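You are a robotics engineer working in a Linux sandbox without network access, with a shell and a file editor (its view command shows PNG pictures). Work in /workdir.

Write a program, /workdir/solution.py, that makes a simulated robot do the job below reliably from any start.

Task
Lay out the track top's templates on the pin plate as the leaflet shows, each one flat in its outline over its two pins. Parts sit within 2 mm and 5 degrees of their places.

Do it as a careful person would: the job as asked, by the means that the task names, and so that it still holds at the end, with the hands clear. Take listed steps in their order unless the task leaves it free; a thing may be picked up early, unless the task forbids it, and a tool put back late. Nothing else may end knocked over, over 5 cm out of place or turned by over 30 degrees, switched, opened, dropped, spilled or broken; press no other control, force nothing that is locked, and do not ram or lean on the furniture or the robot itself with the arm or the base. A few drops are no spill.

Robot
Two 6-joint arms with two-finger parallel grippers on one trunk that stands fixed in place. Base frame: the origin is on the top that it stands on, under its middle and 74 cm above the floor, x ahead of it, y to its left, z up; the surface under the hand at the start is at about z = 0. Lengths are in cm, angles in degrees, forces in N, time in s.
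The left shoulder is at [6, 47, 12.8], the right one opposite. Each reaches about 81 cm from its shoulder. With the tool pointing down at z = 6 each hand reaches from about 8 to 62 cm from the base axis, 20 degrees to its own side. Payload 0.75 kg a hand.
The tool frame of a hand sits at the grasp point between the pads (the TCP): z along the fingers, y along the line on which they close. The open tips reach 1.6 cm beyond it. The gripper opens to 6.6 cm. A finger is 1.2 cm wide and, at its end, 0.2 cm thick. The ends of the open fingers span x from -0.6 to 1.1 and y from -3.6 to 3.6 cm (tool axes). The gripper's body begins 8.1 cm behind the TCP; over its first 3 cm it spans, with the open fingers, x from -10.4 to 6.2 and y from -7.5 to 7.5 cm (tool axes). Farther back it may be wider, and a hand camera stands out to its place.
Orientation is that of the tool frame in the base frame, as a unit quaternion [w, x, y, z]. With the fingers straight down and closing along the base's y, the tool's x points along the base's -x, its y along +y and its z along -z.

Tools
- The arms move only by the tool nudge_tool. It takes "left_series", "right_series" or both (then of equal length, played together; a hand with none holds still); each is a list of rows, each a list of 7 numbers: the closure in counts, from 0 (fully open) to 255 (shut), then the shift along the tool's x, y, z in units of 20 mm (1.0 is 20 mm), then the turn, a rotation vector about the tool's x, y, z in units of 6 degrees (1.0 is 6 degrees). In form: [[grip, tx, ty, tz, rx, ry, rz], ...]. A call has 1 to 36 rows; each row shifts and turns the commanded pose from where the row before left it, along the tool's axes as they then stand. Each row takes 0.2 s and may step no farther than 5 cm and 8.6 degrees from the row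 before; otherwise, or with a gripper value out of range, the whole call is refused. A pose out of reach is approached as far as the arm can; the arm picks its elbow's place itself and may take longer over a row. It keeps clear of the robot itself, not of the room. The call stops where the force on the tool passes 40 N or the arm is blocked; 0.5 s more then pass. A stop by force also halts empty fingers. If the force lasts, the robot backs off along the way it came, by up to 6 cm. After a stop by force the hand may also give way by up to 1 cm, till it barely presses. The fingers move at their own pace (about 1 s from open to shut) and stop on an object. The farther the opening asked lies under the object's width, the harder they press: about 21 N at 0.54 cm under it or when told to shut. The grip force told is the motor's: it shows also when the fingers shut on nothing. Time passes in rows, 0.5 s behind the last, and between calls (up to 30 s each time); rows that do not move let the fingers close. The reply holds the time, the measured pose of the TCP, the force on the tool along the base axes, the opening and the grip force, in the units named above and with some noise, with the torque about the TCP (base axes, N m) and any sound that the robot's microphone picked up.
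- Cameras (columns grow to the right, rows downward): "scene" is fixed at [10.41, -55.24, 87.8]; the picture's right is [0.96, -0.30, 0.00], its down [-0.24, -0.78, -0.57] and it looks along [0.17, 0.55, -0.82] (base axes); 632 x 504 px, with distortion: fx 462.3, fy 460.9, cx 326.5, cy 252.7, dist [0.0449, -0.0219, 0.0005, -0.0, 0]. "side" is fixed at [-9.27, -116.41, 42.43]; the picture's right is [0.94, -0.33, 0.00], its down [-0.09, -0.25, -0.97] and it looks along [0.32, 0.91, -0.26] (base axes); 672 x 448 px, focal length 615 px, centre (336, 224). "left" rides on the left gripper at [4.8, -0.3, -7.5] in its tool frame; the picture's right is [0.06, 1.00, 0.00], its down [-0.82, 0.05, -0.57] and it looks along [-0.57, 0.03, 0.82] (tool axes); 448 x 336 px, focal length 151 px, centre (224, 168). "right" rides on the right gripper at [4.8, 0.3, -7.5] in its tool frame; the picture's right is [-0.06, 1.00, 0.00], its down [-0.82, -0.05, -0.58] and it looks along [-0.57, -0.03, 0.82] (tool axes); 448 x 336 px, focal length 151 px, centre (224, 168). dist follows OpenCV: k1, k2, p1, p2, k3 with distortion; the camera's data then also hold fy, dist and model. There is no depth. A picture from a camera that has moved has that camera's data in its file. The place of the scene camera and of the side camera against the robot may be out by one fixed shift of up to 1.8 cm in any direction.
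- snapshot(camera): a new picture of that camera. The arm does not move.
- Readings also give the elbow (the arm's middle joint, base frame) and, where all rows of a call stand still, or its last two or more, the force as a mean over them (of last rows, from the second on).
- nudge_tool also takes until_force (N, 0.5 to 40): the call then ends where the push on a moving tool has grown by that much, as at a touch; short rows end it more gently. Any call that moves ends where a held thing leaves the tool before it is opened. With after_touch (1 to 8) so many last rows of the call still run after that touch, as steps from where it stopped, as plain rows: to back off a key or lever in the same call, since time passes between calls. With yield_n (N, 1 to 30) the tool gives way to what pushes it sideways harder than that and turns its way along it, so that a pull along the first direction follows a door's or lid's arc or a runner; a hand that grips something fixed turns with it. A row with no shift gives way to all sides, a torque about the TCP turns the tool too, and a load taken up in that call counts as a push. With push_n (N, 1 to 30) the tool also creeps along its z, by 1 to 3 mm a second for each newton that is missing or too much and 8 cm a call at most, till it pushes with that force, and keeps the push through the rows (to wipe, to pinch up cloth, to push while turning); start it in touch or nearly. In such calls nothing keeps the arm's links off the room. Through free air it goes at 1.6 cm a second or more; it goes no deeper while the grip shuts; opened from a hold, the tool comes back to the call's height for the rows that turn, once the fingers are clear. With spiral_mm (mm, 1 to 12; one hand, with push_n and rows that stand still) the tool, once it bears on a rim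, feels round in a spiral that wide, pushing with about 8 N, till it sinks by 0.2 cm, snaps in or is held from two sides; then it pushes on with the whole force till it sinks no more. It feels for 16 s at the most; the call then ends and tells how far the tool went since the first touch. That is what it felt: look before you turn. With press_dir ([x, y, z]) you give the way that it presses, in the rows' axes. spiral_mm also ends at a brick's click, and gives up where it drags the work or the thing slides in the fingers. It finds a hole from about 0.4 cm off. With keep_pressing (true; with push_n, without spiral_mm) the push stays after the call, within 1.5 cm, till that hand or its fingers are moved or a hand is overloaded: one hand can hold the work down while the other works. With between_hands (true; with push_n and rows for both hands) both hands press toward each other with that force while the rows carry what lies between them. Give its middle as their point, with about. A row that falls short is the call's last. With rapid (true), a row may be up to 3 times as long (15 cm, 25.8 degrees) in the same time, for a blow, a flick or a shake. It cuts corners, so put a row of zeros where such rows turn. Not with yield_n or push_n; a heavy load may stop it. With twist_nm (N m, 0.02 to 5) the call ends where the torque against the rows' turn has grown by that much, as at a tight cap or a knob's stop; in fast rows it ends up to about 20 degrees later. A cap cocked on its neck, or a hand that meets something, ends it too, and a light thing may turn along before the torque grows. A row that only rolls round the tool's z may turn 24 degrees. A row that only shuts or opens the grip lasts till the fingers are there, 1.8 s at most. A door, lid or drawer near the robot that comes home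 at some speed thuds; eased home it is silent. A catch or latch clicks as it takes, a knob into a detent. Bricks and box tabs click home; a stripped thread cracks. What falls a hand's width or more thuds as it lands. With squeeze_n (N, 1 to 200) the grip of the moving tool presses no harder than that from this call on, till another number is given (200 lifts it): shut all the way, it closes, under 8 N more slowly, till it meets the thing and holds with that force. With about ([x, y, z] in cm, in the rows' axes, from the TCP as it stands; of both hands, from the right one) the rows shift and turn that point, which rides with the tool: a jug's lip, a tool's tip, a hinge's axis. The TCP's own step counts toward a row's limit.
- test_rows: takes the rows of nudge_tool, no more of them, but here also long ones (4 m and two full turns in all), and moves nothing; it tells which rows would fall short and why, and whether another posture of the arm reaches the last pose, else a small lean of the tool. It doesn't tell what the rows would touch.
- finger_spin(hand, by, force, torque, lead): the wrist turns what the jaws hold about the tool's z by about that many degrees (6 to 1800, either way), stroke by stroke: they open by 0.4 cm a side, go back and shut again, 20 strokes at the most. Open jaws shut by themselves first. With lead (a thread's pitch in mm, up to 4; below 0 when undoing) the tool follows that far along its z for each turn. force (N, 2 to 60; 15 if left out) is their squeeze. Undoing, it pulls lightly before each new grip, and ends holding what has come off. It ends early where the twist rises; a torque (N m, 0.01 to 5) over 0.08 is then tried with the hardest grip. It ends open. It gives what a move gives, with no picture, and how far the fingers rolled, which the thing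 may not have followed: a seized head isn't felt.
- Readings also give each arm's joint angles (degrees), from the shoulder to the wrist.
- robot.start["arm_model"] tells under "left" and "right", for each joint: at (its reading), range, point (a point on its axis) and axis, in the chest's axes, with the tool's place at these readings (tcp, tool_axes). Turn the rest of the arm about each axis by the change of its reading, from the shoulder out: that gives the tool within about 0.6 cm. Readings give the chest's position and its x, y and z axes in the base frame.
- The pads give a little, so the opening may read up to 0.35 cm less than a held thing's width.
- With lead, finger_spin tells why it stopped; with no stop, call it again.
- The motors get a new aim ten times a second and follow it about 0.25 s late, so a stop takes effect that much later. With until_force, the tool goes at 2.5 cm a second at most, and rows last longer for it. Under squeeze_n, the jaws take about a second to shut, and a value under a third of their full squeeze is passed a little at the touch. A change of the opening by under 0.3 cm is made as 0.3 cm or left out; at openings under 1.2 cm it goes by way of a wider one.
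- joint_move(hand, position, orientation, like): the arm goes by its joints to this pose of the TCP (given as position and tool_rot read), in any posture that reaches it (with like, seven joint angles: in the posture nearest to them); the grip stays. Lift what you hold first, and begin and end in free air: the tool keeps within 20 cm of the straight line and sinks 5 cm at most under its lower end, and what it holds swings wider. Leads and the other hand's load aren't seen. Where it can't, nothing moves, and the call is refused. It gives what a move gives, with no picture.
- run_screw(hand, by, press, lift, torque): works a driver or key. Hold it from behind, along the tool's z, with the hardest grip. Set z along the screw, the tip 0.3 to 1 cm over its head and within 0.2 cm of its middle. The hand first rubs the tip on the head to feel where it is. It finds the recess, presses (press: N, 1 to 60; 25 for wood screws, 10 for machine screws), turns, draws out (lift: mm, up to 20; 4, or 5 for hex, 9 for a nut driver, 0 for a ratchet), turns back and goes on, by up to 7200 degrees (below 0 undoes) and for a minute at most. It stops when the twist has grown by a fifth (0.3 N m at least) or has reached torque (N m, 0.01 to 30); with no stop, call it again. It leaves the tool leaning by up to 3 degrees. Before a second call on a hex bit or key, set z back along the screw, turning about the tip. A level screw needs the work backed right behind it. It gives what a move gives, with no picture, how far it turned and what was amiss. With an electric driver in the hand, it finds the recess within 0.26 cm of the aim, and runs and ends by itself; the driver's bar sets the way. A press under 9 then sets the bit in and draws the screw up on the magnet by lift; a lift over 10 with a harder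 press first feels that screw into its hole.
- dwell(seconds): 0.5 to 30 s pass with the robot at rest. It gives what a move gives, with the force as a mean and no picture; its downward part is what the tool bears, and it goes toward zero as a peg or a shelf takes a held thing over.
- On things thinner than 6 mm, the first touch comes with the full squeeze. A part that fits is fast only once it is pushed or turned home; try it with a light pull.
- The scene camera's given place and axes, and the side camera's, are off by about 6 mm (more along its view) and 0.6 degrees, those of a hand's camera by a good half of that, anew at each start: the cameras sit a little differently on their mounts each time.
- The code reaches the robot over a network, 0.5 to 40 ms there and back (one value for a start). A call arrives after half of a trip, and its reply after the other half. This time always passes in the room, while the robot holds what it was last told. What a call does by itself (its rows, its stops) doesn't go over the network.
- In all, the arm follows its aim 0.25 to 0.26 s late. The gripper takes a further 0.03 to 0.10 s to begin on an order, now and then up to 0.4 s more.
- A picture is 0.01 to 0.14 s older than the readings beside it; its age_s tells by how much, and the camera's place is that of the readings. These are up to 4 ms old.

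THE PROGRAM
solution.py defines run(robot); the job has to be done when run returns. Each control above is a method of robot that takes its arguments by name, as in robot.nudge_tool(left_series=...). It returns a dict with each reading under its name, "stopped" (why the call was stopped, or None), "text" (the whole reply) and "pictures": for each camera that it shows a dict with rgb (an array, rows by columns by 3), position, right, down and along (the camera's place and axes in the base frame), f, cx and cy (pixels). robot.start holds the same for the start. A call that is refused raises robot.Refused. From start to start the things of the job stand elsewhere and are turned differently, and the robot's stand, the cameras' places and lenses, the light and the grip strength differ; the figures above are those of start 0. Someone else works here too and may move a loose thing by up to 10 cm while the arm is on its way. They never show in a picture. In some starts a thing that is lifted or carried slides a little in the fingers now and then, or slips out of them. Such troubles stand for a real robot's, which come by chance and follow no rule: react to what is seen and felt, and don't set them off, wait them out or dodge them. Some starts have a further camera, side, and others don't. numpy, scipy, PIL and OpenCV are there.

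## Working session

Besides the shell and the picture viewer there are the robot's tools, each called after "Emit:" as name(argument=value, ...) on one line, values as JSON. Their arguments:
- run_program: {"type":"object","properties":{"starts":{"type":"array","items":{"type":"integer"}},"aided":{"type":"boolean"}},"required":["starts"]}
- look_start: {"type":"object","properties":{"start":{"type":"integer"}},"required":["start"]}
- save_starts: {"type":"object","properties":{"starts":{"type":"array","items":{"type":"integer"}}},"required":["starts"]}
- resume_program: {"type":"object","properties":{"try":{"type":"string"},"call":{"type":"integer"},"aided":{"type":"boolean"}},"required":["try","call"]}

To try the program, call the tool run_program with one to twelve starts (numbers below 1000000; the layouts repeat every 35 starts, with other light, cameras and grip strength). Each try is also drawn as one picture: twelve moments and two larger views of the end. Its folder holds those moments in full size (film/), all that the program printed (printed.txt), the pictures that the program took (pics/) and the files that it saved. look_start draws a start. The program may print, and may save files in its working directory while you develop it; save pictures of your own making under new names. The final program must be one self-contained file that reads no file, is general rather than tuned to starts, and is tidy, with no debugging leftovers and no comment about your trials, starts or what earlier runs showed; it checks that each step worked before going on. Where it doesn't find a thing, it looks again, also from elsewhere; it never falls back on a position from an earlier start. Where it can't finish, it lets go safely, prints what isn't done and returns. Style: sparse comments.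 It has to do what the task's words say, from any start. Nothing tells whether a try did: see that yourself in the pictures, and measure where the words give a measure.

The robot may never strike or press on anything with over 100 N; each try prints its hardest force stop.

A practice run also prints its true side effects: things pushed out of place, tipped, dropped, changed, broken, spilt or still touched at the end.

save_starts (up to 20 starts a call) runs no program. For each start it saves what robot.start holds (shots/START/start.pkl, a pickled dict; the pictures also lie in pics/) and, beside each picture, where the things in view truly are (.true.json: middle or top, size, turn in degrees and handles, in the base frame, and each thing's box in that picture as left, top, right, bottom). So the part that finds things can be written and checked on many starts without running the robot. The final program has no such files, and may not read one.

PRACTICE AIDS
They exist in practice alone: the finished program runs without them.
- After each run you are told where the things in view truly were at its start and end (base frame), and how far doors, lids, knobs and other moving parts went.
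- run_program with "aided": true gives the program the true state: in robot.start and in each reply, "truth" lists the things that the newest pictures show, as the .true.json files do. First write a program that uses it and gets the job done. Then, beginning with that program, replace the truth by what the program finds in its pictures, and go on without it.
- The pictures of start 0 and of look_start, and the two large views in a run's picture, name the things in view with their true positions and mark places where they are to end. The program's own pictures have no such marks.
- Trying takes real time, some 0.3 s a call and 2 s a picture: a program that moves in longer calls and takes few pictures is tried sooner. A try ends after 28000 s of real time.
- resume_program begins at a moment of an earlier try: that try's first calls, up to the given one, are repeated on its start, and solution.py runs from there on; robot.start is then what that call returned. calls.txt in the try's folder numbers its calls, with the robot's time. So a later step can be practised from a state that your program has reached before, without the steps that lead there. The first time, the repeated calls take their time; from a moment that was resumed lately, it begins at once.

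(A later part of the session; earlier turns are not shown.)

```bash
cd /workdir && ls && cat src/a_model.py && cat src/b_vision.py
```

```text
ba.py
base0.py
base1.py
chk.py
col.py
geo.py
kin.py
kin2.py
lib.py
model.py
mosaic.py
ortho0.py
pics
pins.py
reg.pkl
reg.py
reg.txt
reg2.pkl
runs
shots
solution.py
src
start0
t1.py
tools.py
trk.py
tv.pkl
up.py
v
"""Lays the track top's templates on the pin plate, in the leaflet's order.

The hand cameras do all measuring. Each arm is first calibrated on the plate's printed outlines, so
the working frame is the plate's: origin under its middle on the table, axes along its edges. Units: cm.
"""
from collections import namedtuple
from itertools import product

import cv2
import numpy as np
from numpy.linalg import inv, norm
from scipy.optimize import least_squares
from scipy.spatial.transform import Rotation

BOARD_Z, PLATE_Z, PIN_HEIGHT = 0.9, 2.1, 0.8
PLATE_HALF = np.array([10.0, 15.2])
BOARD_LOW, BOARD_HIGH = np.array([-10.8, -39.0]), np.array([21.2, 39.0])
THICK, HEIGHT, HOLE_RADIUS, HANDLE_WIDTH = 0.3, 2.0, 0.23, 1.2

Kind = namedtuple("Kind", "colour outline holes handle")
Slot = namedtuple("Slot", "name kind step x y yaw")


def mirrored(points):
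    return [(x, -y) for x, y in points[::-1]]


def symmetric(half):
    return half + mirrored([p for p in half if p[1]])


FRONT = [(-4.8, -2), (1.4, -2), (1.9, -1.4), (3, -1.2), (4.2, -1.3), (4.8, .5), (3.9, .8), (3.5, 1.4), (3.4, 2),
         (-4.8, 2)]
BACK = symmetric([(-4.8, -3.8), (1.4, -3.8), (2, -3.2), (3, -3), (4.2, -3.1), (4.8, -1.3), (4.4, -.7)])
SLEEVE = symmetric([(-4.2, -1.7), (2.6, -3), (3.1, -2), (3.9, -1.1), (4.2, 0)])
HOOD = [(-2.6, -2.2), (2.9, -2.2), (2.9, .4), (2.4, 1.7), (1.3, 2.4), (-.4, 2.4), (-2.2, 2), (-2.8, -.5)]
POCKET = symmetric([(-2, -1), (-1.2, -1.7), (2, -1.7)])
COLLAR = [(-3.8, -1.1), (3.8, -1.1), (3.8, .2), (3.1, .9), (1.5, 1.2), (-1.5, 1.2), (-3.1, .9), (-3.8, .2)]
HEM = symmetric([(-5.5, -1.1), (5.5, -1.1)])

# A template's frame: origin on its underside, x through both holes and along the handle.
KINDS = {
    "back": Kind("blue", BACK, (-3.8, 3.4), (-1.2, 1.2)),
    "left front": Kind("red", FRONT, (-3.3, 2.2), (-1.2, 1.2)),
    "right front": Kind("red", mirrored(FRONT), (-3.6, 2.6), (-1.2, 1.2)),
    "sleeve": Kind("yellow", SLEEVE, (-3.2, 3.2), (-1.2, 1.2)),
    "left hood": Kind("green", HOOD, (-1.7, 1.8), (-1.1, 1.1)),
    "right hood": Kind("green", mirrored(HOOD), (-1.9, 2.1), (-1.1, 1.1)),
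    "pocket": Kind("orange", POCKET, (-1.4, 1.4), (-.8, .8)),
    "collar": Kind("purple", COLLAR, (-2.8, 2.8), (-1.2, 1.2)),
    "hem band": Kind("pink", HEM, (-4.4, 4.4), (-1.2, 1.2)),
}
SLOTS = [
    Slot("back", "back", 2, 3.8, 6.1, 0),
    Slot("right front", "right front", 2, 3.8, 12.2, 0),
    Slot("left front", "left front", 2, 3.8, 0, 0),
    Slot("inner sleeve", "sleeve", 3, 3.8, -5.3, 0),
    Slot("outer sleeve", "sleeve", 3, 3.8, -10.6, 180),
    Slot("left hood", "left hood", 4, -4.6, 6.7, 0),
    Slot("right hood", "right hood", 4, -4.6, 11.8, 0),
    Slot("first pocket", "pocket", 4, -3.4, 2, 0),
    Slot("second pocket", "pocket", 4, -3.4, -2, 0),
    Slot("hem band", "hem band", 5, -7, -1.7, 90),
    Slot("collar", "collar", 5, -3, -9.2, 90),
]
# Lowest hue, highest hue and least saturation, after white balance.
COLOURS = {"red": (-13, 10, .33), "orange": (12, 32, .45), "yellow": (36, 60, .38), "green": (100, 155, .26),
           "blue": (205, 238, .33), "purple": (248, 288, .28), "pink": (-52, -15, .23)}


# ---------------------------------------------------------------- geometry

def rot(vector):
    return cv2.Rodrigues(np.array(vector, float))[0]


def rotvec(matrix):
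    return Rotation.from_matrix(matrix[:3, :3]).as_rotvec()


def pose(rotation=np.eye(3), position=(0, 0, 0)):
    result = np.eye(4)
    result[:3, :3], result[:3, 3] = rotation, position
    return result


def shift(x=0.0, y=0.0, z=0.0):
    return pose(position=(x, y, z))


def turn(axis, degrees):
    return pose(rot(np.eye(3)["xyz".index(axis)] * np.radians(degrees)))


def from_vector(v):
    return pose(rot(v[:3]), v[3:])


def to_vector(m):
    return np.r_[rotvec(m), m[:3, 3]]


def apply(m, points):
    return np.asarray(points) @ m[:3, :3].T + m[:3, 3]


def spread(degrees, lengths):
    """Information matrix of a pose with these standard deviations."""
    sigma = np.r_[np.radians(np.broadcast_to(degrees, 3)), np.broadcast_to(lengths, 3)]
    return np.diag(sigma ** -2.0)


def heading(m):
    return np.degrees(np.arctan2(m[1, 0], m[0, 0]))


def tilt(m):
    return np.degrees(np.arccos(min(1.0, abs(m[2, 2]))))


def at_height(points, z):
    return np.c_[points, np.full(len(points), z)]


def slot_pose(slot):
    return shift(slot.x, slot.y, PLATE_Z) @ turn("z", slot.yaw)


def along_edges(polygon, step, margin=0.15):
    """Points along a closed polygon and the edge's direction at each."""
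    points, directions = [], []
    polygon = np.array(polygon, float)
    for a, b in zip(polygon, np.roll(polygon, -1, axis=0)):
        length = norm(b - a)
        count = max(1, int((length - 2 * margin) / step))
        for s in margin + (np.arange(count) + .5) / count * (length - 2 * margin):
            points.append(a + (b - a) * s / length)
            directions.append((b - a) / length)
    return np.array(points), np.array(directions)


def handle_corners(kind):
    return np.array(list(product(KINDS[kind].handle, (-HANDLE_WIDTH / 2, HANDLE_WIDTH / 2), (THICK, HEIGHT))))


def printed_lines(slots):
    points, directions = [np.zeros((0, 3))], [np.zeros((0, 3))]
    for slot in slots:
        p, d = along_edges(KINDS[slot.kind].outline, .35)
        points.append(apply(slot_pose(slot), at_height(p, 0)))
        directions.append(at_height(d, 0) @ slot_pose(slot)[:3, :3].T)
    return np.vstack(points), np.vstack(directions)


# ---------------------------------------------------------------- vision

Fit = namedtuple("Fit", "pose info inliers share")


def sample(image, pixels, method=cv2.INTER_LINEAR):
    pixels = np.asarray(pixels, np.float32)
    return cv2.remap(image, pixels[..., 0], pixels[..., 1], method, borderMode=cv2.BORDER_REPLICATE)


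class View:
    """One picture of a hand camera, white-balanced and sorted into colours."""

    def __init__(self, picture):
        self.focal = picture["f"]
        self.centre = np.array([picture["cx"], picture["cy"]]) - .5
        u, _, v = np.linalg.svd(np.array([picture["right"], picture["down"], picture["along"]]).T)
        self.read = pose(u @ v, picture["position"])
        self.camera = None
        raw = picture["rgb"].astype(np.float32)
        self.size = np.array(raw.shape[1::-1])
        top = raw.max(2)
        grey = raw[(raw.min(2) > .67 * top) & (top > .45 * np.percentile(top, 90))]
        white = np.median(grey / grey.mean(1, keepdims=True), 0) * np.percentile(grey.mean(1), 60)
        self.rgb = (raw / white).astype(np.float32)
        hue, saturation, value = cv2.split(cv2.cvtColor(cv2.GaussianBlur(self.rgb, (0, 0), .6), cv2.COLOR_RGB2HSV))
        hue = np.where(hue > 300, hue - 360, hue)
        vivid = saturation * value > .075
        self.masks = {name: ((hue > low) & (hue < high) & (saturation > least) & vivid).astype(np.uint8)
                      for name, (low, high, least) in COLOURS.items()}
        self.coloured = (vivid & (saturation > .26)).astype(np.uint8)
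        dark = ((value < .42) & (self.coloured == 0)).astype(np.uint8)
        self.dark = cv2.morphologyEx(dark, cv2.MORPH_OPEN, np.ones((4, 4), np.uint8), borderValue=1)
        self.dark = cv2.morphologyEx(dark, cv2.MORPH_OPEN, np.ones((5, 5), np.uint8))
        light = np.log(self.rgb.mean(2) + .05)
        closed = cv2.morphologyEx(light, cv2.MORPH_CLOSE, np.ones((5, 5), np.uint8))
        pale = cv2.erode(((closed > -.55) & (self.coloured == 0)).astype(np.uint8), np.ones((3, 3), np.uint8))
        self.lines = (closed - light) * pale
        self.pale = pale

    def project(self, points):
        return points[..., :2] / np.maximum(points[..., 2:], .5) * self.focal + self.centre

    def inside(self, points, border=4):
        pixels = self.project(points)
        return (points[..., 2] > 2) & np.all((pixels > border) & (pixels < self.size - 1 - border), -1)

    def on_plane(self, pixels, z):
        rays = np.c_[(pixels - self.centre) / self.focal, np.ones(len(pixels))] @ self.camera[:3, :3].T
        return self.camera[:3, 3] + rays * (z - self.camera[2, 3]) / np.minimum(rays[:, 2:], -.05)

    def chroma(self, colour):
        """How much of one hue each pixel holds; blind to the shading of grey things."""
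        low, high, _ = COLOURS[colour]
        axis = cv2.cvtColor(np.float32([[[(low + high) / 2 % 360, 1, 1]]]), cv2.COLOR_HSV2RGB)[0, 0]
        axis -= axis.mean()
        return self.rgb @ (axis / norm(axis))

    def across(self, image, m, points, directions, reach):
        """Profiles of an image across the projected edges."""
        seen = apply(m, points)
        pixels = self.project(seen)
        tangent = self.project(seen + .01 * directions @ m[:3, :3].T) - pixels
        tangent /= norm(tangent, axis=1)[:, None] + 1e-12
        normal = np.c_[-tangent[:, 1], tangent[:, 0]]
        offsets = np.arange(-reach, reach + .01, .5)
        grid = pixels[:, None] + normal[:, None] * offsets[None, :, None]
        profiles = sum(sample(image, grid + k * tangent[:, None]) for k in (-.7, 0, .7)) / 3
        return pixels, normal, offsets, profiles.astype(np.float32), self.inside(seen)


def nearest_peak(response, offsets, least):
    """For each row: whether it has a peak, and the place of the one nearest to its middle."""
    middle = response[:, 1:-1]
    peaks = (middle > response[:, :-2]) & (middle >= response[:, 2:]) & (middle > least)
    best = np.argmin(np.where(peaks, abs(offsets[1:-1]), 99), 1)
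    rows = np.arange(len(response))
    a, b, c = (response[rows, best + k] for k in range(3))
    return peaks[rows, best], offsets[best + 1] + .25 * (a - c) / np.minimum(a - 2 * b + c, -1e-9)


def line_marks(view, m, lines, reach):
    """Where the printed lines lie in the picture: points, pixels, normals, sigmas and the number sought."""
    points, directions = lines
    pixels, normal, offsets, profiles, ok = view.across(view.lines, m, points, directions, reach + 1)
    ok &= sample(view.pale, pixels[None], cv2.INTER_NEAREST)[0] > 0
    found, offset = nearest_peak(cv2.GaussianBlur(profiles, (5, 1), 1.0), offsets, .09)
    found &= ok
    return (points[found], (pixels + normal * offset[:, None])[found], normal[found],
            np.full(found.sum(), .25), ok.sum())


def template_edges(kind, eye):
    """Edges of a template's coloured face as seen from the eye; the colour lies on their left."""
    spec = KINDS[kind]
    p, d = along_edges(spec.outline, .22)
    points, directions = at_height(p, THICK), at_height(d, 0)
    to_eye = eye - points
    side = np.maximum(np.sum(to_eye * np.cross(directions, (0, 0, 1)), 1), 0) / norm(to_eye, axis=1)
    points[side > 0, 2] = THICK * .5
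    parts = [(points, directions, .25 + 1.5 * side, np.zeros(len(p)))]
    angles = np.arange(8) * np.pi / 4
    ring = at_height(np.c_[np.cos(angles), np.sin(angles)], 0)
    for x in spec.holes:
        parts.append((ring * HOLE_RADIUS + (x, 0, THICK), np.cross(ring, (0, 0, 1)), np.full(8, .25), np.ones(8)))
    corners = handle_corners(kind)
    rays = corners - eye
    shadow = (eye + rays * (THICK - eye[2]) / np.minimum(rays[:, 2:], -.1))[:, :2].astype(np.float32)
    hull = cv2.convexHull(shadow, clockwise=True, returnPoints=False)[:, 0]
    p, d = along_edges(corners[hull], .25, .2)
    parts.append((p, d, np.full(len(p), .7), np.full(len(p), 2)))
    points, directions, sigma, group = (np.concatenate(column) for column in zip(*parts))
    rays = points - eye
    flat = eye + rays * (THICK - eye[2]) / np.minimum(rays[:, 2:], -.1)
    behind_handle = np.array([cv2.pointPolygonTest(shadow[hull], (x, y), True) > -.15 for x, y, _ in flat])
    outline = np.float32(spec.outline)
    on_face = np.array([cv2.pointPolygonTest(outline, (x, y), True) > .3 for x, y, _ in flat])
    keep = np.where(group == 2, on_face, ~behind_handle)
    return points[keep], directions[keep], sigma[keep], group[keep]


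def template_marks(view, m, kind, reach):
    """Where a template's edges lie in the picture, in the form of line_marks."""
    colour = KINDS[kind].colour
    points, directions, sigma, group = template_edges(kind, inv(m)[:3, 3])
    pixels, normal, offsets, profiles, ok = view.across(view.chroma(colour), m, points, directions, reach + 1.5)

    def probe(mask, offset):
        return sample(mask, (pixels + normal * np.reshape(offset, (-1, 1)))[None], cv2.INTER_NEAREST)[0] > 0

    fall = -np.gradient(cv2.GaussianBlur(profiles, (7, 1), 1.2), axis=1)
    found, offset = nearest_peak(fall[:, 1:-1], offsets[1:-1], np.maximum(.012, .4 * fall.max(1, keepdims=True)))
    rim = group == 0
    ok &= (group == 2) | ~probe(view.dark, -2.5)
    ok &= ~(rim & probe(view.dark, 3))
    beside_colour = rim & (probe(view.coloured, offset + 3) | probe(view.coloured, offset + 4.5))
    ok &= ~(beside_colour & ~probe(view.masks[colour], offset + 3))
    found &= ok & probe(view.masks[colour], offset - 2) & ~beside_colour
    found &= ~(rim & probe(view.dark, offset + 3))
    return points[found], (pixels + normal * offset[:, None])[found], normal[found], sigma[found], ok.sum()


def fit_pose(view, marks, start, pivot, prior, reaches, centre=None):
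    """Refines a thing's pose in the camera. The prior and the result's info are about the pivot's axes."""
    m, back = start, inv(pivot)
    centre = start if centre is None else centre
    for reach in reaches:
        points, pixels, normals, sigma, sought = marks(m, reach)
        if len(points) < 6:
            return Fit(m, np.zeros((6, 6)), 0, 0.0)
        for _ in range(3):
            seen = apply(m, points)
            error = np.sum((pixels - view.project(seen)) * normals, 1)
            slope = np.c_[normals, -np.sum(normals * seen[:, :2], 1) / seen[:, 2]] * view.focal / seen[:, 2:]
            slope = slope @ pivot[:3, :3]
            jacobian = np.c_[np.cross(apply(back, seen), slope), slope]
            weight = sigma ** -2.0 / (1 + (error / np.maximum(.25 * reach, 1.3 * sigma)) ** 2)
            info = jacobian.T @ (jacobian * weight[:, None])
            drift = to_vector(back @ m @ inv(centre) @ pivot)
            step = np.linalg.solve(info + prior, jacobian.T @ (weight * error) - prior @ drift)
            m = pivot @ from_vector(step) @ back @ m
    inliers = int(np.sum(abs(error) < .3 + 1.3 * sigma))
    return Fit(m, info, inliers, inliers / max(sought, 1))


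def fit_plate(view, camera, lines, prior, reaches):
    """The fit's pose is the camera's, in the plate's frame."""
    fit = fit_pose(view, lambda m, reach: line_marks(view, m, lines, reach), inv(camera), np.eye(4), prior, reaches)
    return fit._replace(pose=inv(fit.pose))


def search_plate(view, camera, travel):
    """Finds the plate from a camera pose that is out by several degrees and by up to travel."""
    lines, scale = printed_lines(SLOTS), 3.0
    half = PLATE_HALF + travel
    grid = np.stack(np.meshgrid(*(np.arange(-h, h, 1 / scale) for h in half), [PLATE_Z], indexing="ij"), -1)[:, :, 0]
    model = np.zeros(np.int32(2 * PLATE_HALF * scale), np.float32)
    np.add.at(model, tuple(np.int32(np.round((lines[0][:, :2] + PLATE_HALF) * scale)).T), 1)
    model = cv2.GaussianBlur(model, (0, 0), 1) - cv2.GaussianBlur(model, (0, 0), 3)
    ink = cv2.GaussianBlur(np.minimum(view.lines, .25) * (view.lines > .07), (0, 0), 1.3)
    ink[[0, -1]] = ink[:, [0, -1]] = 0
    guesses = []
    for angles in product((-6, -3, 0, 3, 6), (-6, -3, 0, 3, 6), np.arange(-9, 10, 2.25)):
        guess = pose(rot(np.radians(angles)) @ camera[:3, :3], camera[:3, 3])
        scores = cv2.matchTemplate(sample(ink, view.project(apply(inv(guess), grid))), model, cv2.TM_CCORR)
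        offset = np.array(np.unravel_index(scores.argmax(), scores.shape)) / scale - travel
        guesses.append((scores.max(), shift(*-offset) @ guess))
    guesses.sort(key=lambda g: -g[0])
    fits = [fit_plate(view, g, lines, spread(3, 1), (5, 4, 3, 3, 2, 1.5, 1.5)) for _, g in guesses[:6]]
    return max(fits, key=lambda f: f.inliers)


def fit_template(view, kind, start, prior, reaches=(5, 4, 3, 2, 2), centre=None):
    """The fit's pose is the template's, in the camera's frame."""
    centre = start if centre is None else centre
    return fit_pose(view, lambda m, reach: template_marks(view, m, kind, reach), start,
                    centre @ shift(z=THICK), prior, reaches, centre)


def overlap(view, kind, m):
    """How well a template at this pose covers the blob of its colour: shared over joint area."""
    outline = view.project(apply(m, at_height(KINDS[kind].outline, THICK * .6)))
    low = np.clip(outline.min(0) - 12, 0, view.size - 2).astype(int)
    high = np.clip(outline.max(0) + 12, low + 1, view.size).astype(int)
    window = np.s_[low[1]:high[1], low[0]:high[0]]
    drawn = np.zeros((high - low)[::-1], np.uint8)
    cv2.fillPoly(drawn, [np.int32((outline - low) * 8)], 1, shift=3)
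    handle = cv2.convexHull(np.int32((view.project(apply(m, handle_corners(kind))) - low) * 8))
    cv2.fillPoly(drawn, [handle], 0, shift=3)
    mask = view.masks[KINDS[kind].colour][window]
    mask = mask & cv2.dilate(drawn, np.ones((9, 9), np.uint8))
    drawn &= 1 - view.dark[window]
    return np.sum(drawn & mask) / max(np.sum(drawn | mask), 1), int(np.sum(drawn & mask))


def ground_level(point):
    """Height of what a template lies on at this place."""
    if np.all(abs(point[:2]) < PLATE_HALF):
        return PLATE_Z
    return BOARD_Z if np.all((point[:2] > BOARD_LOW - 1) & (point[:2] < BOARD_HIGH + 1)) else 0.0


def blobs(view, colour):
    """Pixels of each patch of a colour that is large enough to be part of a template."""
    mask = view.masks[colour]
    joined = cv2.morphologyEx(mask, cv2.MORPH_CLOSE, np.ones((3, 3), np.uint8))
    count, labels, stats, _ = cv2.connectedComponentsWithStats(joined)
    return [np.argwhere(labels == i)[:, ::-1].astype(float) for i in range(1, count) if stats[i, 4] >= 25]


def recognise(view, colour, pixels):
    """The kind and the fit of the template that explains a patch best."""
    middle = view.on_plane(pixels.mean(0)[None], BOARD_Z)[0]
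    z = ground_level(middle)
    points = view.on_plane(pixels, z + THICK)[:, :2]
    middle = (points.min(0) + points.max(0)) / 2
    scale, half = 4.0, 8.5
    steps = np.arange(-half, half, 1 / scale)
    grid = np.stack(np.meshgrid(steps + middle[0], steps + middle[1], [z + THICK], indexing="ij"), -1)[:, :, 0]
    mask = view.masks[colour].astype(np.float32)
    evidence = np.where(view.dark > 0, 0, 2 * mask - 1).astype(np.float32)
    evidence[[0, -1]] = evidence[:, [0, -1]] = 0
    evidence = np.pad(sample(evidence, view.project(apply(inv(view.camera), grid))), 8, constant_values=-.5)
    results = []
    for kind in (k for k in KINDS if KINDS[k].colour == colour):
        guesses = []
        for yaw in range(0, 360, 10):
            outline = apply(turn("z", yaw), at_height(KINDS[kind].outline, 0))[:, 1::-1]
            stamp = np.zeros((53, 53), np.uint8)
            cv2.fillPoly(stamp, [np.int32((outline * scale + 26) * 16)], 255, cv2.LINE_AA, 4)
            scores = cv2.matchTemplate(evidence, np.float32(stamp), cv2.TM_CCORR)
            place = middle + (np.array(np.unravel_index(scores.argmax(), scores.shape)) + 18) / scale - half
            guesses.append((scores.max(), yaw, place))
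        peaks = [g for i, g in enumerate(guesses) if g[0] >= max(guesses[i - 1][0], guesses[(i + 1) % 36][0])]
        for _, yaw, place in sorted(peaks, key=lambda g: -g[0])[:4]:
            start = inv(view.camera) @ shift(*place, z) @ turn("z", yaw)
            fit = fit_template(view, kind, start, spread((5, 5, 10), (1, 1, .2)), (4, 4, 3, 3, 2, 2))
            results.append((fit.share * overlap(view, kind, fit.pose)[0], kind, fit))
    results.sort(key=lambda r: -r[0])
    return results
```

```bash
cd /workdir && cat src/c_kin.py && cat lib.py && cat t1.py && cat base1.py && cat tools.py
```

```text
# ---------------------------------------------------------------- kinematics

JOINTS = (0, 1, 3, 4, 5, 6)
DOWN = pose(np.diag([-1.0, 1, -1]))


class Chain:
    """An arm's kinematics as its readings tell them; the wrist's three axes meet in a point."""

    def __init__(self, model, chest):
        self.axes, self.points, m = [], [], np.eye(4)
        for i in JOINTS:
            axis, point = np.array(model["axis"][i]), np.array(model["point"][i]) + chest
            self.axes.append(np.round(m[:3, :3] @ axis))
            self.points.append(apply(m, point))
            r = rot(-axis / norm(axis) * np.radians(model["at"][i]))
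            m = m @ pose(r, point - r @ point)
        self.home = m @ pose(np.array(model["tool_axes"]).T, np.array(model["tcp"]) + chest)
        self.home[:3, :3] = np.round(self.home[:3, :3])
        self.limits = np.array(model["range"])[list(JOINTS)]
        upper = self.points[2] - self.points[1]
        self.upper, self.crank = norm(upper), np.arctan2(upper[0], upper[2])
        self.fore, self.hand = norm(self.points[4] - self.points[2]), norm(self.home[:3, 3] - self.points[4])

    def forward(self, angles):
        m = np.eye(4)
        for axis, point, angle in zip(self.axes, self.points, np.radians(angles)):
            r = rot(axis * angle)
            m = m @ pose(r, point - r @ point)
        return m @ self.home

    def wrist(self, m):
        return m[:3, 3] - self.hand * m[:3, 2] - self.points[1]

    def inverse(self, m):
        w = self.wrist(m)
        a, b = self.upper, self.fore
        c, azimuth = np.clip(norm(w), 2, a + b - 1e-6), np.arctan2(w[1], w[0])
        shoulder = np.arctan2(norm(w[:2]), w[2]) - np.arccos((a * a + c * c - b * b) / (2 * a * c)) - self.crank
        elbow = np.pi - np.arccos((a * a + b * b - c * c) / (2 * a * b)) + self.crank
        r = (rot((0, 0, azimuth)) @ rot((0, shoulder + elbow, 0))).T @ m[:3, :3] @ self.home[:3, :3].T
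        roll, pitch, spin = np.arctan2(r[1, 2], r[0, 2]), np.arccos(np.clip(r[2, 2], -1, 1)), np.arctan2(r[2, 1], -r[2, 0])
        return np.degrees([azimuth * self.axes[0][2], shoulder, elbow, roll * self.axes[3][2], pitch,
                           spin * self.axes[5][2]])


class Calibration:
    """Maps readings to the plate's frame: six joint offsets, the camera's mount and the arm's foot."""

    SIGMA = np.r_[20, .4, .4, 2.5, 2.5, 3, np.radians([.4] * 3), [.25] * 3, 40, 40, .06]

    def __init__(self, chain, foot):
        self.chain, self.sightings = chain, []
        self.values = np.r_[np.zeros(12), foot]
        self.prior = self.values.copy()

    def correction(self, angles, values):
        return shift(*values[12:]) @ self.chain.forward(angles + values[:6]) @ inv(self.chain.forward(angles))

    def tool(self, read):
        return self.correction(self.chain.inverse(read), self.values) @ read

    def camera(self, read, angles, values=None):
        values = self.values if values is None else values
        return self.correction(angles, values) @ read @ from_vector(values[6:12])

    def angles(self, tool):
        """Joint readings at which the tool truly has this pose."""
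        angles = self.chain.inverse(shift(*-self.values[12:]) @ tool) - self.values[:6]
        angles[5] = (angles[5] + 180) % 360 - 180
        return angles

    def learn(self, read, angles, fit):
        covariance = inv(fit.info + spread(10, 10)) + inv(spread(.06, .025))
        self.sightings.append((read, angles, inv(fit.pose), np.linalg.cholesky(inv(covariance)).T))

        def residuals(values):
            errors = [root @ to_vector(seen @ self.camera(r, q, values)) for r, q, seen, root in self.sightings]
            return np.concatenate(errors + [(values - self.prior) / self.SIGMA])

        self.values = least_squares(residuals, self.values, x_scale=self.SIGMA, max_nfev=8).x


import glob
for f in sorted(glob.glob('/workdir/src/[a-c]_*.py')): exec(compile(open(f).read(),f,'exec'))
import pickle,time
from tools import *
np.set_printoptions(precision=2,suppress=True,linewidth=200)
def draw(view,kind,m,s=4,pad=25,box=None):
    im=np.clip(view.rgb*170,0,255).astype(np.uint8)
    o=view.project(apply(m,at_height(KINDS[kind].outline,THICK)))
    lo=np.clip(o.min(0)-pad,0,view.size-20).astype(int);hi=np.clip(o.max(0)+pad,lo+10,view.size).astype(int)
    im=cv2.resize(im[lo[1]:hi[1],lo[0]:hi[0]],None,fx=s,fy=s,interpolation=cv2.INTER_CUBIC)
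    f=lambda p:np.int32(((p-lo+.5)*s-.5)*16)
    cv2.polylines(im,[f(o)],True,(255,255,255),1,cv2.LINE_AA,4)
    c=view.project(apply(m,handle_corners(kind)))
    for idx in([0,2,6,4],[1,3,7,5]): cv2.polylines(im,[f(c[idx])],True,(0,255,255),1,cv2.LINE_AA,4)
    pts,pix,n,sg,_=template_marks(view,m,kind,2)
    for p in pix: cv2.circle(im,tuple(f(p).tolist()),20,(255,0,255) if KINDS[kind].colour not in('red','pink','purple') else (0,255,0),-1,cv2.LINE_AA,4)
    return im
from lib import *
res=[]
for s in (0,9,5):
    st,L,P=load(f'runs/004_start{s}')
    for h in('left','right'):
        ch=Chain(st['arm_model'][h],np.array([0,0,12.8]));cal=Calibration(ch,[-30,0,0])
        Q=[p for p in P if p['h']==h]
        def ang(p):
            q=p['r'][h+'_tool_rot'];return ch.inverse(pose(Rotation.from_quat([*q[1:],q[0]]).as_matrix(),p['r'][h+'_position']))
        cp=[p for p in Q if p['tag'] in('plate','rand')]
        for i,p in enumerate([cp[k] for k in (4,0,8,9,14,15,6,20,27)]):
            v=View(p['pic']);t=time.time();c0=cal.camera(v.read,ang(p))
            f=search_plate(v,c0,12 if i==0 else 4);t1=time.time()
            d=to_vector(inv(c0)@f.pose)
            if f.inliers>150: cal.learn(v.read,ang(p),f)
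            print(s,h,f.inliers,round(f.share,2),np.degrees(d[:3]),d[3:],round(t1-t,2),round(time.time()-t1,2))
        print(cal.values)
        for p in Q:
            if 'template' in p['tag']:
                v=View(p['pic']);v.camera=cal.camera(v.read,ang(p));res.append((s,p['tag'],v,p['truth']))
pickle.dump(res,open('tv.pkl','wb'))
import numpy as np, pickle, time, cv2
from scipy.spatial.transform import Rotation as Rot
np.set_printoptions(precision=2,suppress=True,linewidth=200)
def rv(v): return cv2.Rodrigues(np.asarray(v,float))[0]
def lg(R): return Rot.from_matrix(R).as_rotvec()
def T(R,p):
    M=np.eye(4);M[:3,:3]=R;M[:3,3]=p;return M
inv=np.linalg.inv
DOWN=np.diag([-1.,1,-1])
def Rz(d): return rv([0,0,np.radians(d)])
def ori(yaw,pitch=0,roll=0): return Rz(yaw)@DOWN@rv([0,np.radians(pitch),0])@rv([np.radians(roll),0,0])
J=[0,1,3,4,5,6]
class Kin:
    def __init__(s,am,chest):
        s.axis=[np.array(am['axis'][i])/np.linalg.norm(am['axis'][i]) for i in J]
        s.pt=[np.array(am['point'][i])+chest for i in J]
        M=np.eye(4);ax=[];pt=[]
        for a,p,i in zip(s.axis,s.pt,J):
            ax.append(np.round(M[:3,:3]@a));pt.append(M[:3,:3]@p+M[:3,3])
            R=rv(-a*np.radians(am['at'][i]));M=M@T(R,p-R@p)
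        s.home=M@T(np.array(am['tool_axes']).T,np.array(am['tcp'])+chest);s.home[:3,:3]=np.round(s.home[:3,:3])
        s.axis,s.pt=ax,pt
        u=pt[2]-pt[1];s.L1=np.linalg.norm(u);s.off=np.arctan2(u[0],u[2]);s.L2=np.linalg.norm(pt[4]-pt[2]);s.L3=np.linalg.norm(s.home[:3,3]-pt[4])
    def fk(s,q):
        M=np.eye(4)
        for a,p,v in zip(s.axis,s.pt,np.radians(q)):
            R=rv(a*v);M=M@T(R,p-R@p)
        return M@s.home
    def ik(s,M):
        d=M[:3,3]-s.L3*M[:3,2]-s.pt[1];az=np.arctan2(d[1],d[0]);D=np.linalg.norm(d)
        a=np.arccos((s.L1**2+D*D-s.L2**2)/(2*s.L1*D));b=np.pi-np.arccos((s.L1**2+s.L2**2-D*D)/(2*s.L1*s.L2))
        q2=np.arctan2(np.hypot(*d[:2]),d[2])-a-s.off;q3=b+s.off
        W=(rv([0,0,az])@rv([0,q2+q3,0])).T@M[:3,:3]@s.home[:3,:3].T
        e=Rot.from_matrix(W).as_euler('ZYZ')
        return np.degrees([az*s.axis[0][2],q2,q3,e[0]*s.axis[3][2],e[1],e[2]*s.axis[5][2]])
class Arm:
    def __init__(s,robot,h):
        s.robot=robot;s.h=h;s.grip=0;s.k=Kin(robot.start['arm_model'][h],np.array([0,0,12.8]));s.read(robot.start);s.cmd=s.M.copy()
    def read(s,r):
        q=r[s.h+'_tool_rot'];s.r=r;s.M=T(Rot.from_quat([*q[1:],q[0]]).as_matrix(),r[s.h+'_position']);s.q=s.k.ik(s.M)
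    def play(s,Ms,**k):
        rows=[]
        for M in Ms:
            D=inv(s.cmd)@M;rows.append([s.grip,*map(float,D[:3,3]/2),*map(float,np.degrees(lg(D[:3,:3]))/6)]);s.cmd=M
        r=s.robot.nudge_tool(**{s.h+'_series':rows},**k);s.read(r);return r
    def go(s,M,still=0,**k):
        w=lg(s.cmd[:3,:3].T@M[:3,:3]);d=M[:3,3]-s.cmd[:3,3]
        n=int(max(1,np.ceil(np.linalg.norm(d)/4),np.ceil(np.degrees(np.linalg.norm(w))/8)))
        return s.play([T(s.cmd[:3,:3]@rv(w*i/n),s.cmd[:3,3]+d*i/n) for i in range(1,n+1)]+[M]*still,**k)
import numpy as np,cv2,pickle
def load(p):
    st,L=pickle.load(open(p+'/log.pkl','rb'));return st,L,[l for l in L if l['kind']=='pic']
def sheet(ims,out,cols=4,s=1.0):
    ims=[cv2.resize(i,None,fx=s,fy=s,interpolation=cv2.INTER_CUBIC) for i in ims]
    H=max(i.shape[0] for i in ims);W=max(i.shape[1] for i in ims)
    ims=[np.pad(i,((0,H-i.shape[0]),(0,W-i.shape[1]),(0,0))) for i in ims]
    while len(ims)%cols: ims.append(np.zeros_like(ims[0]))
    cv2.imwrite(out,np.vstack([np.hstack(ims[i:i+cols]) for i in range(0,len(ims),cols)])[...,::-1])
```

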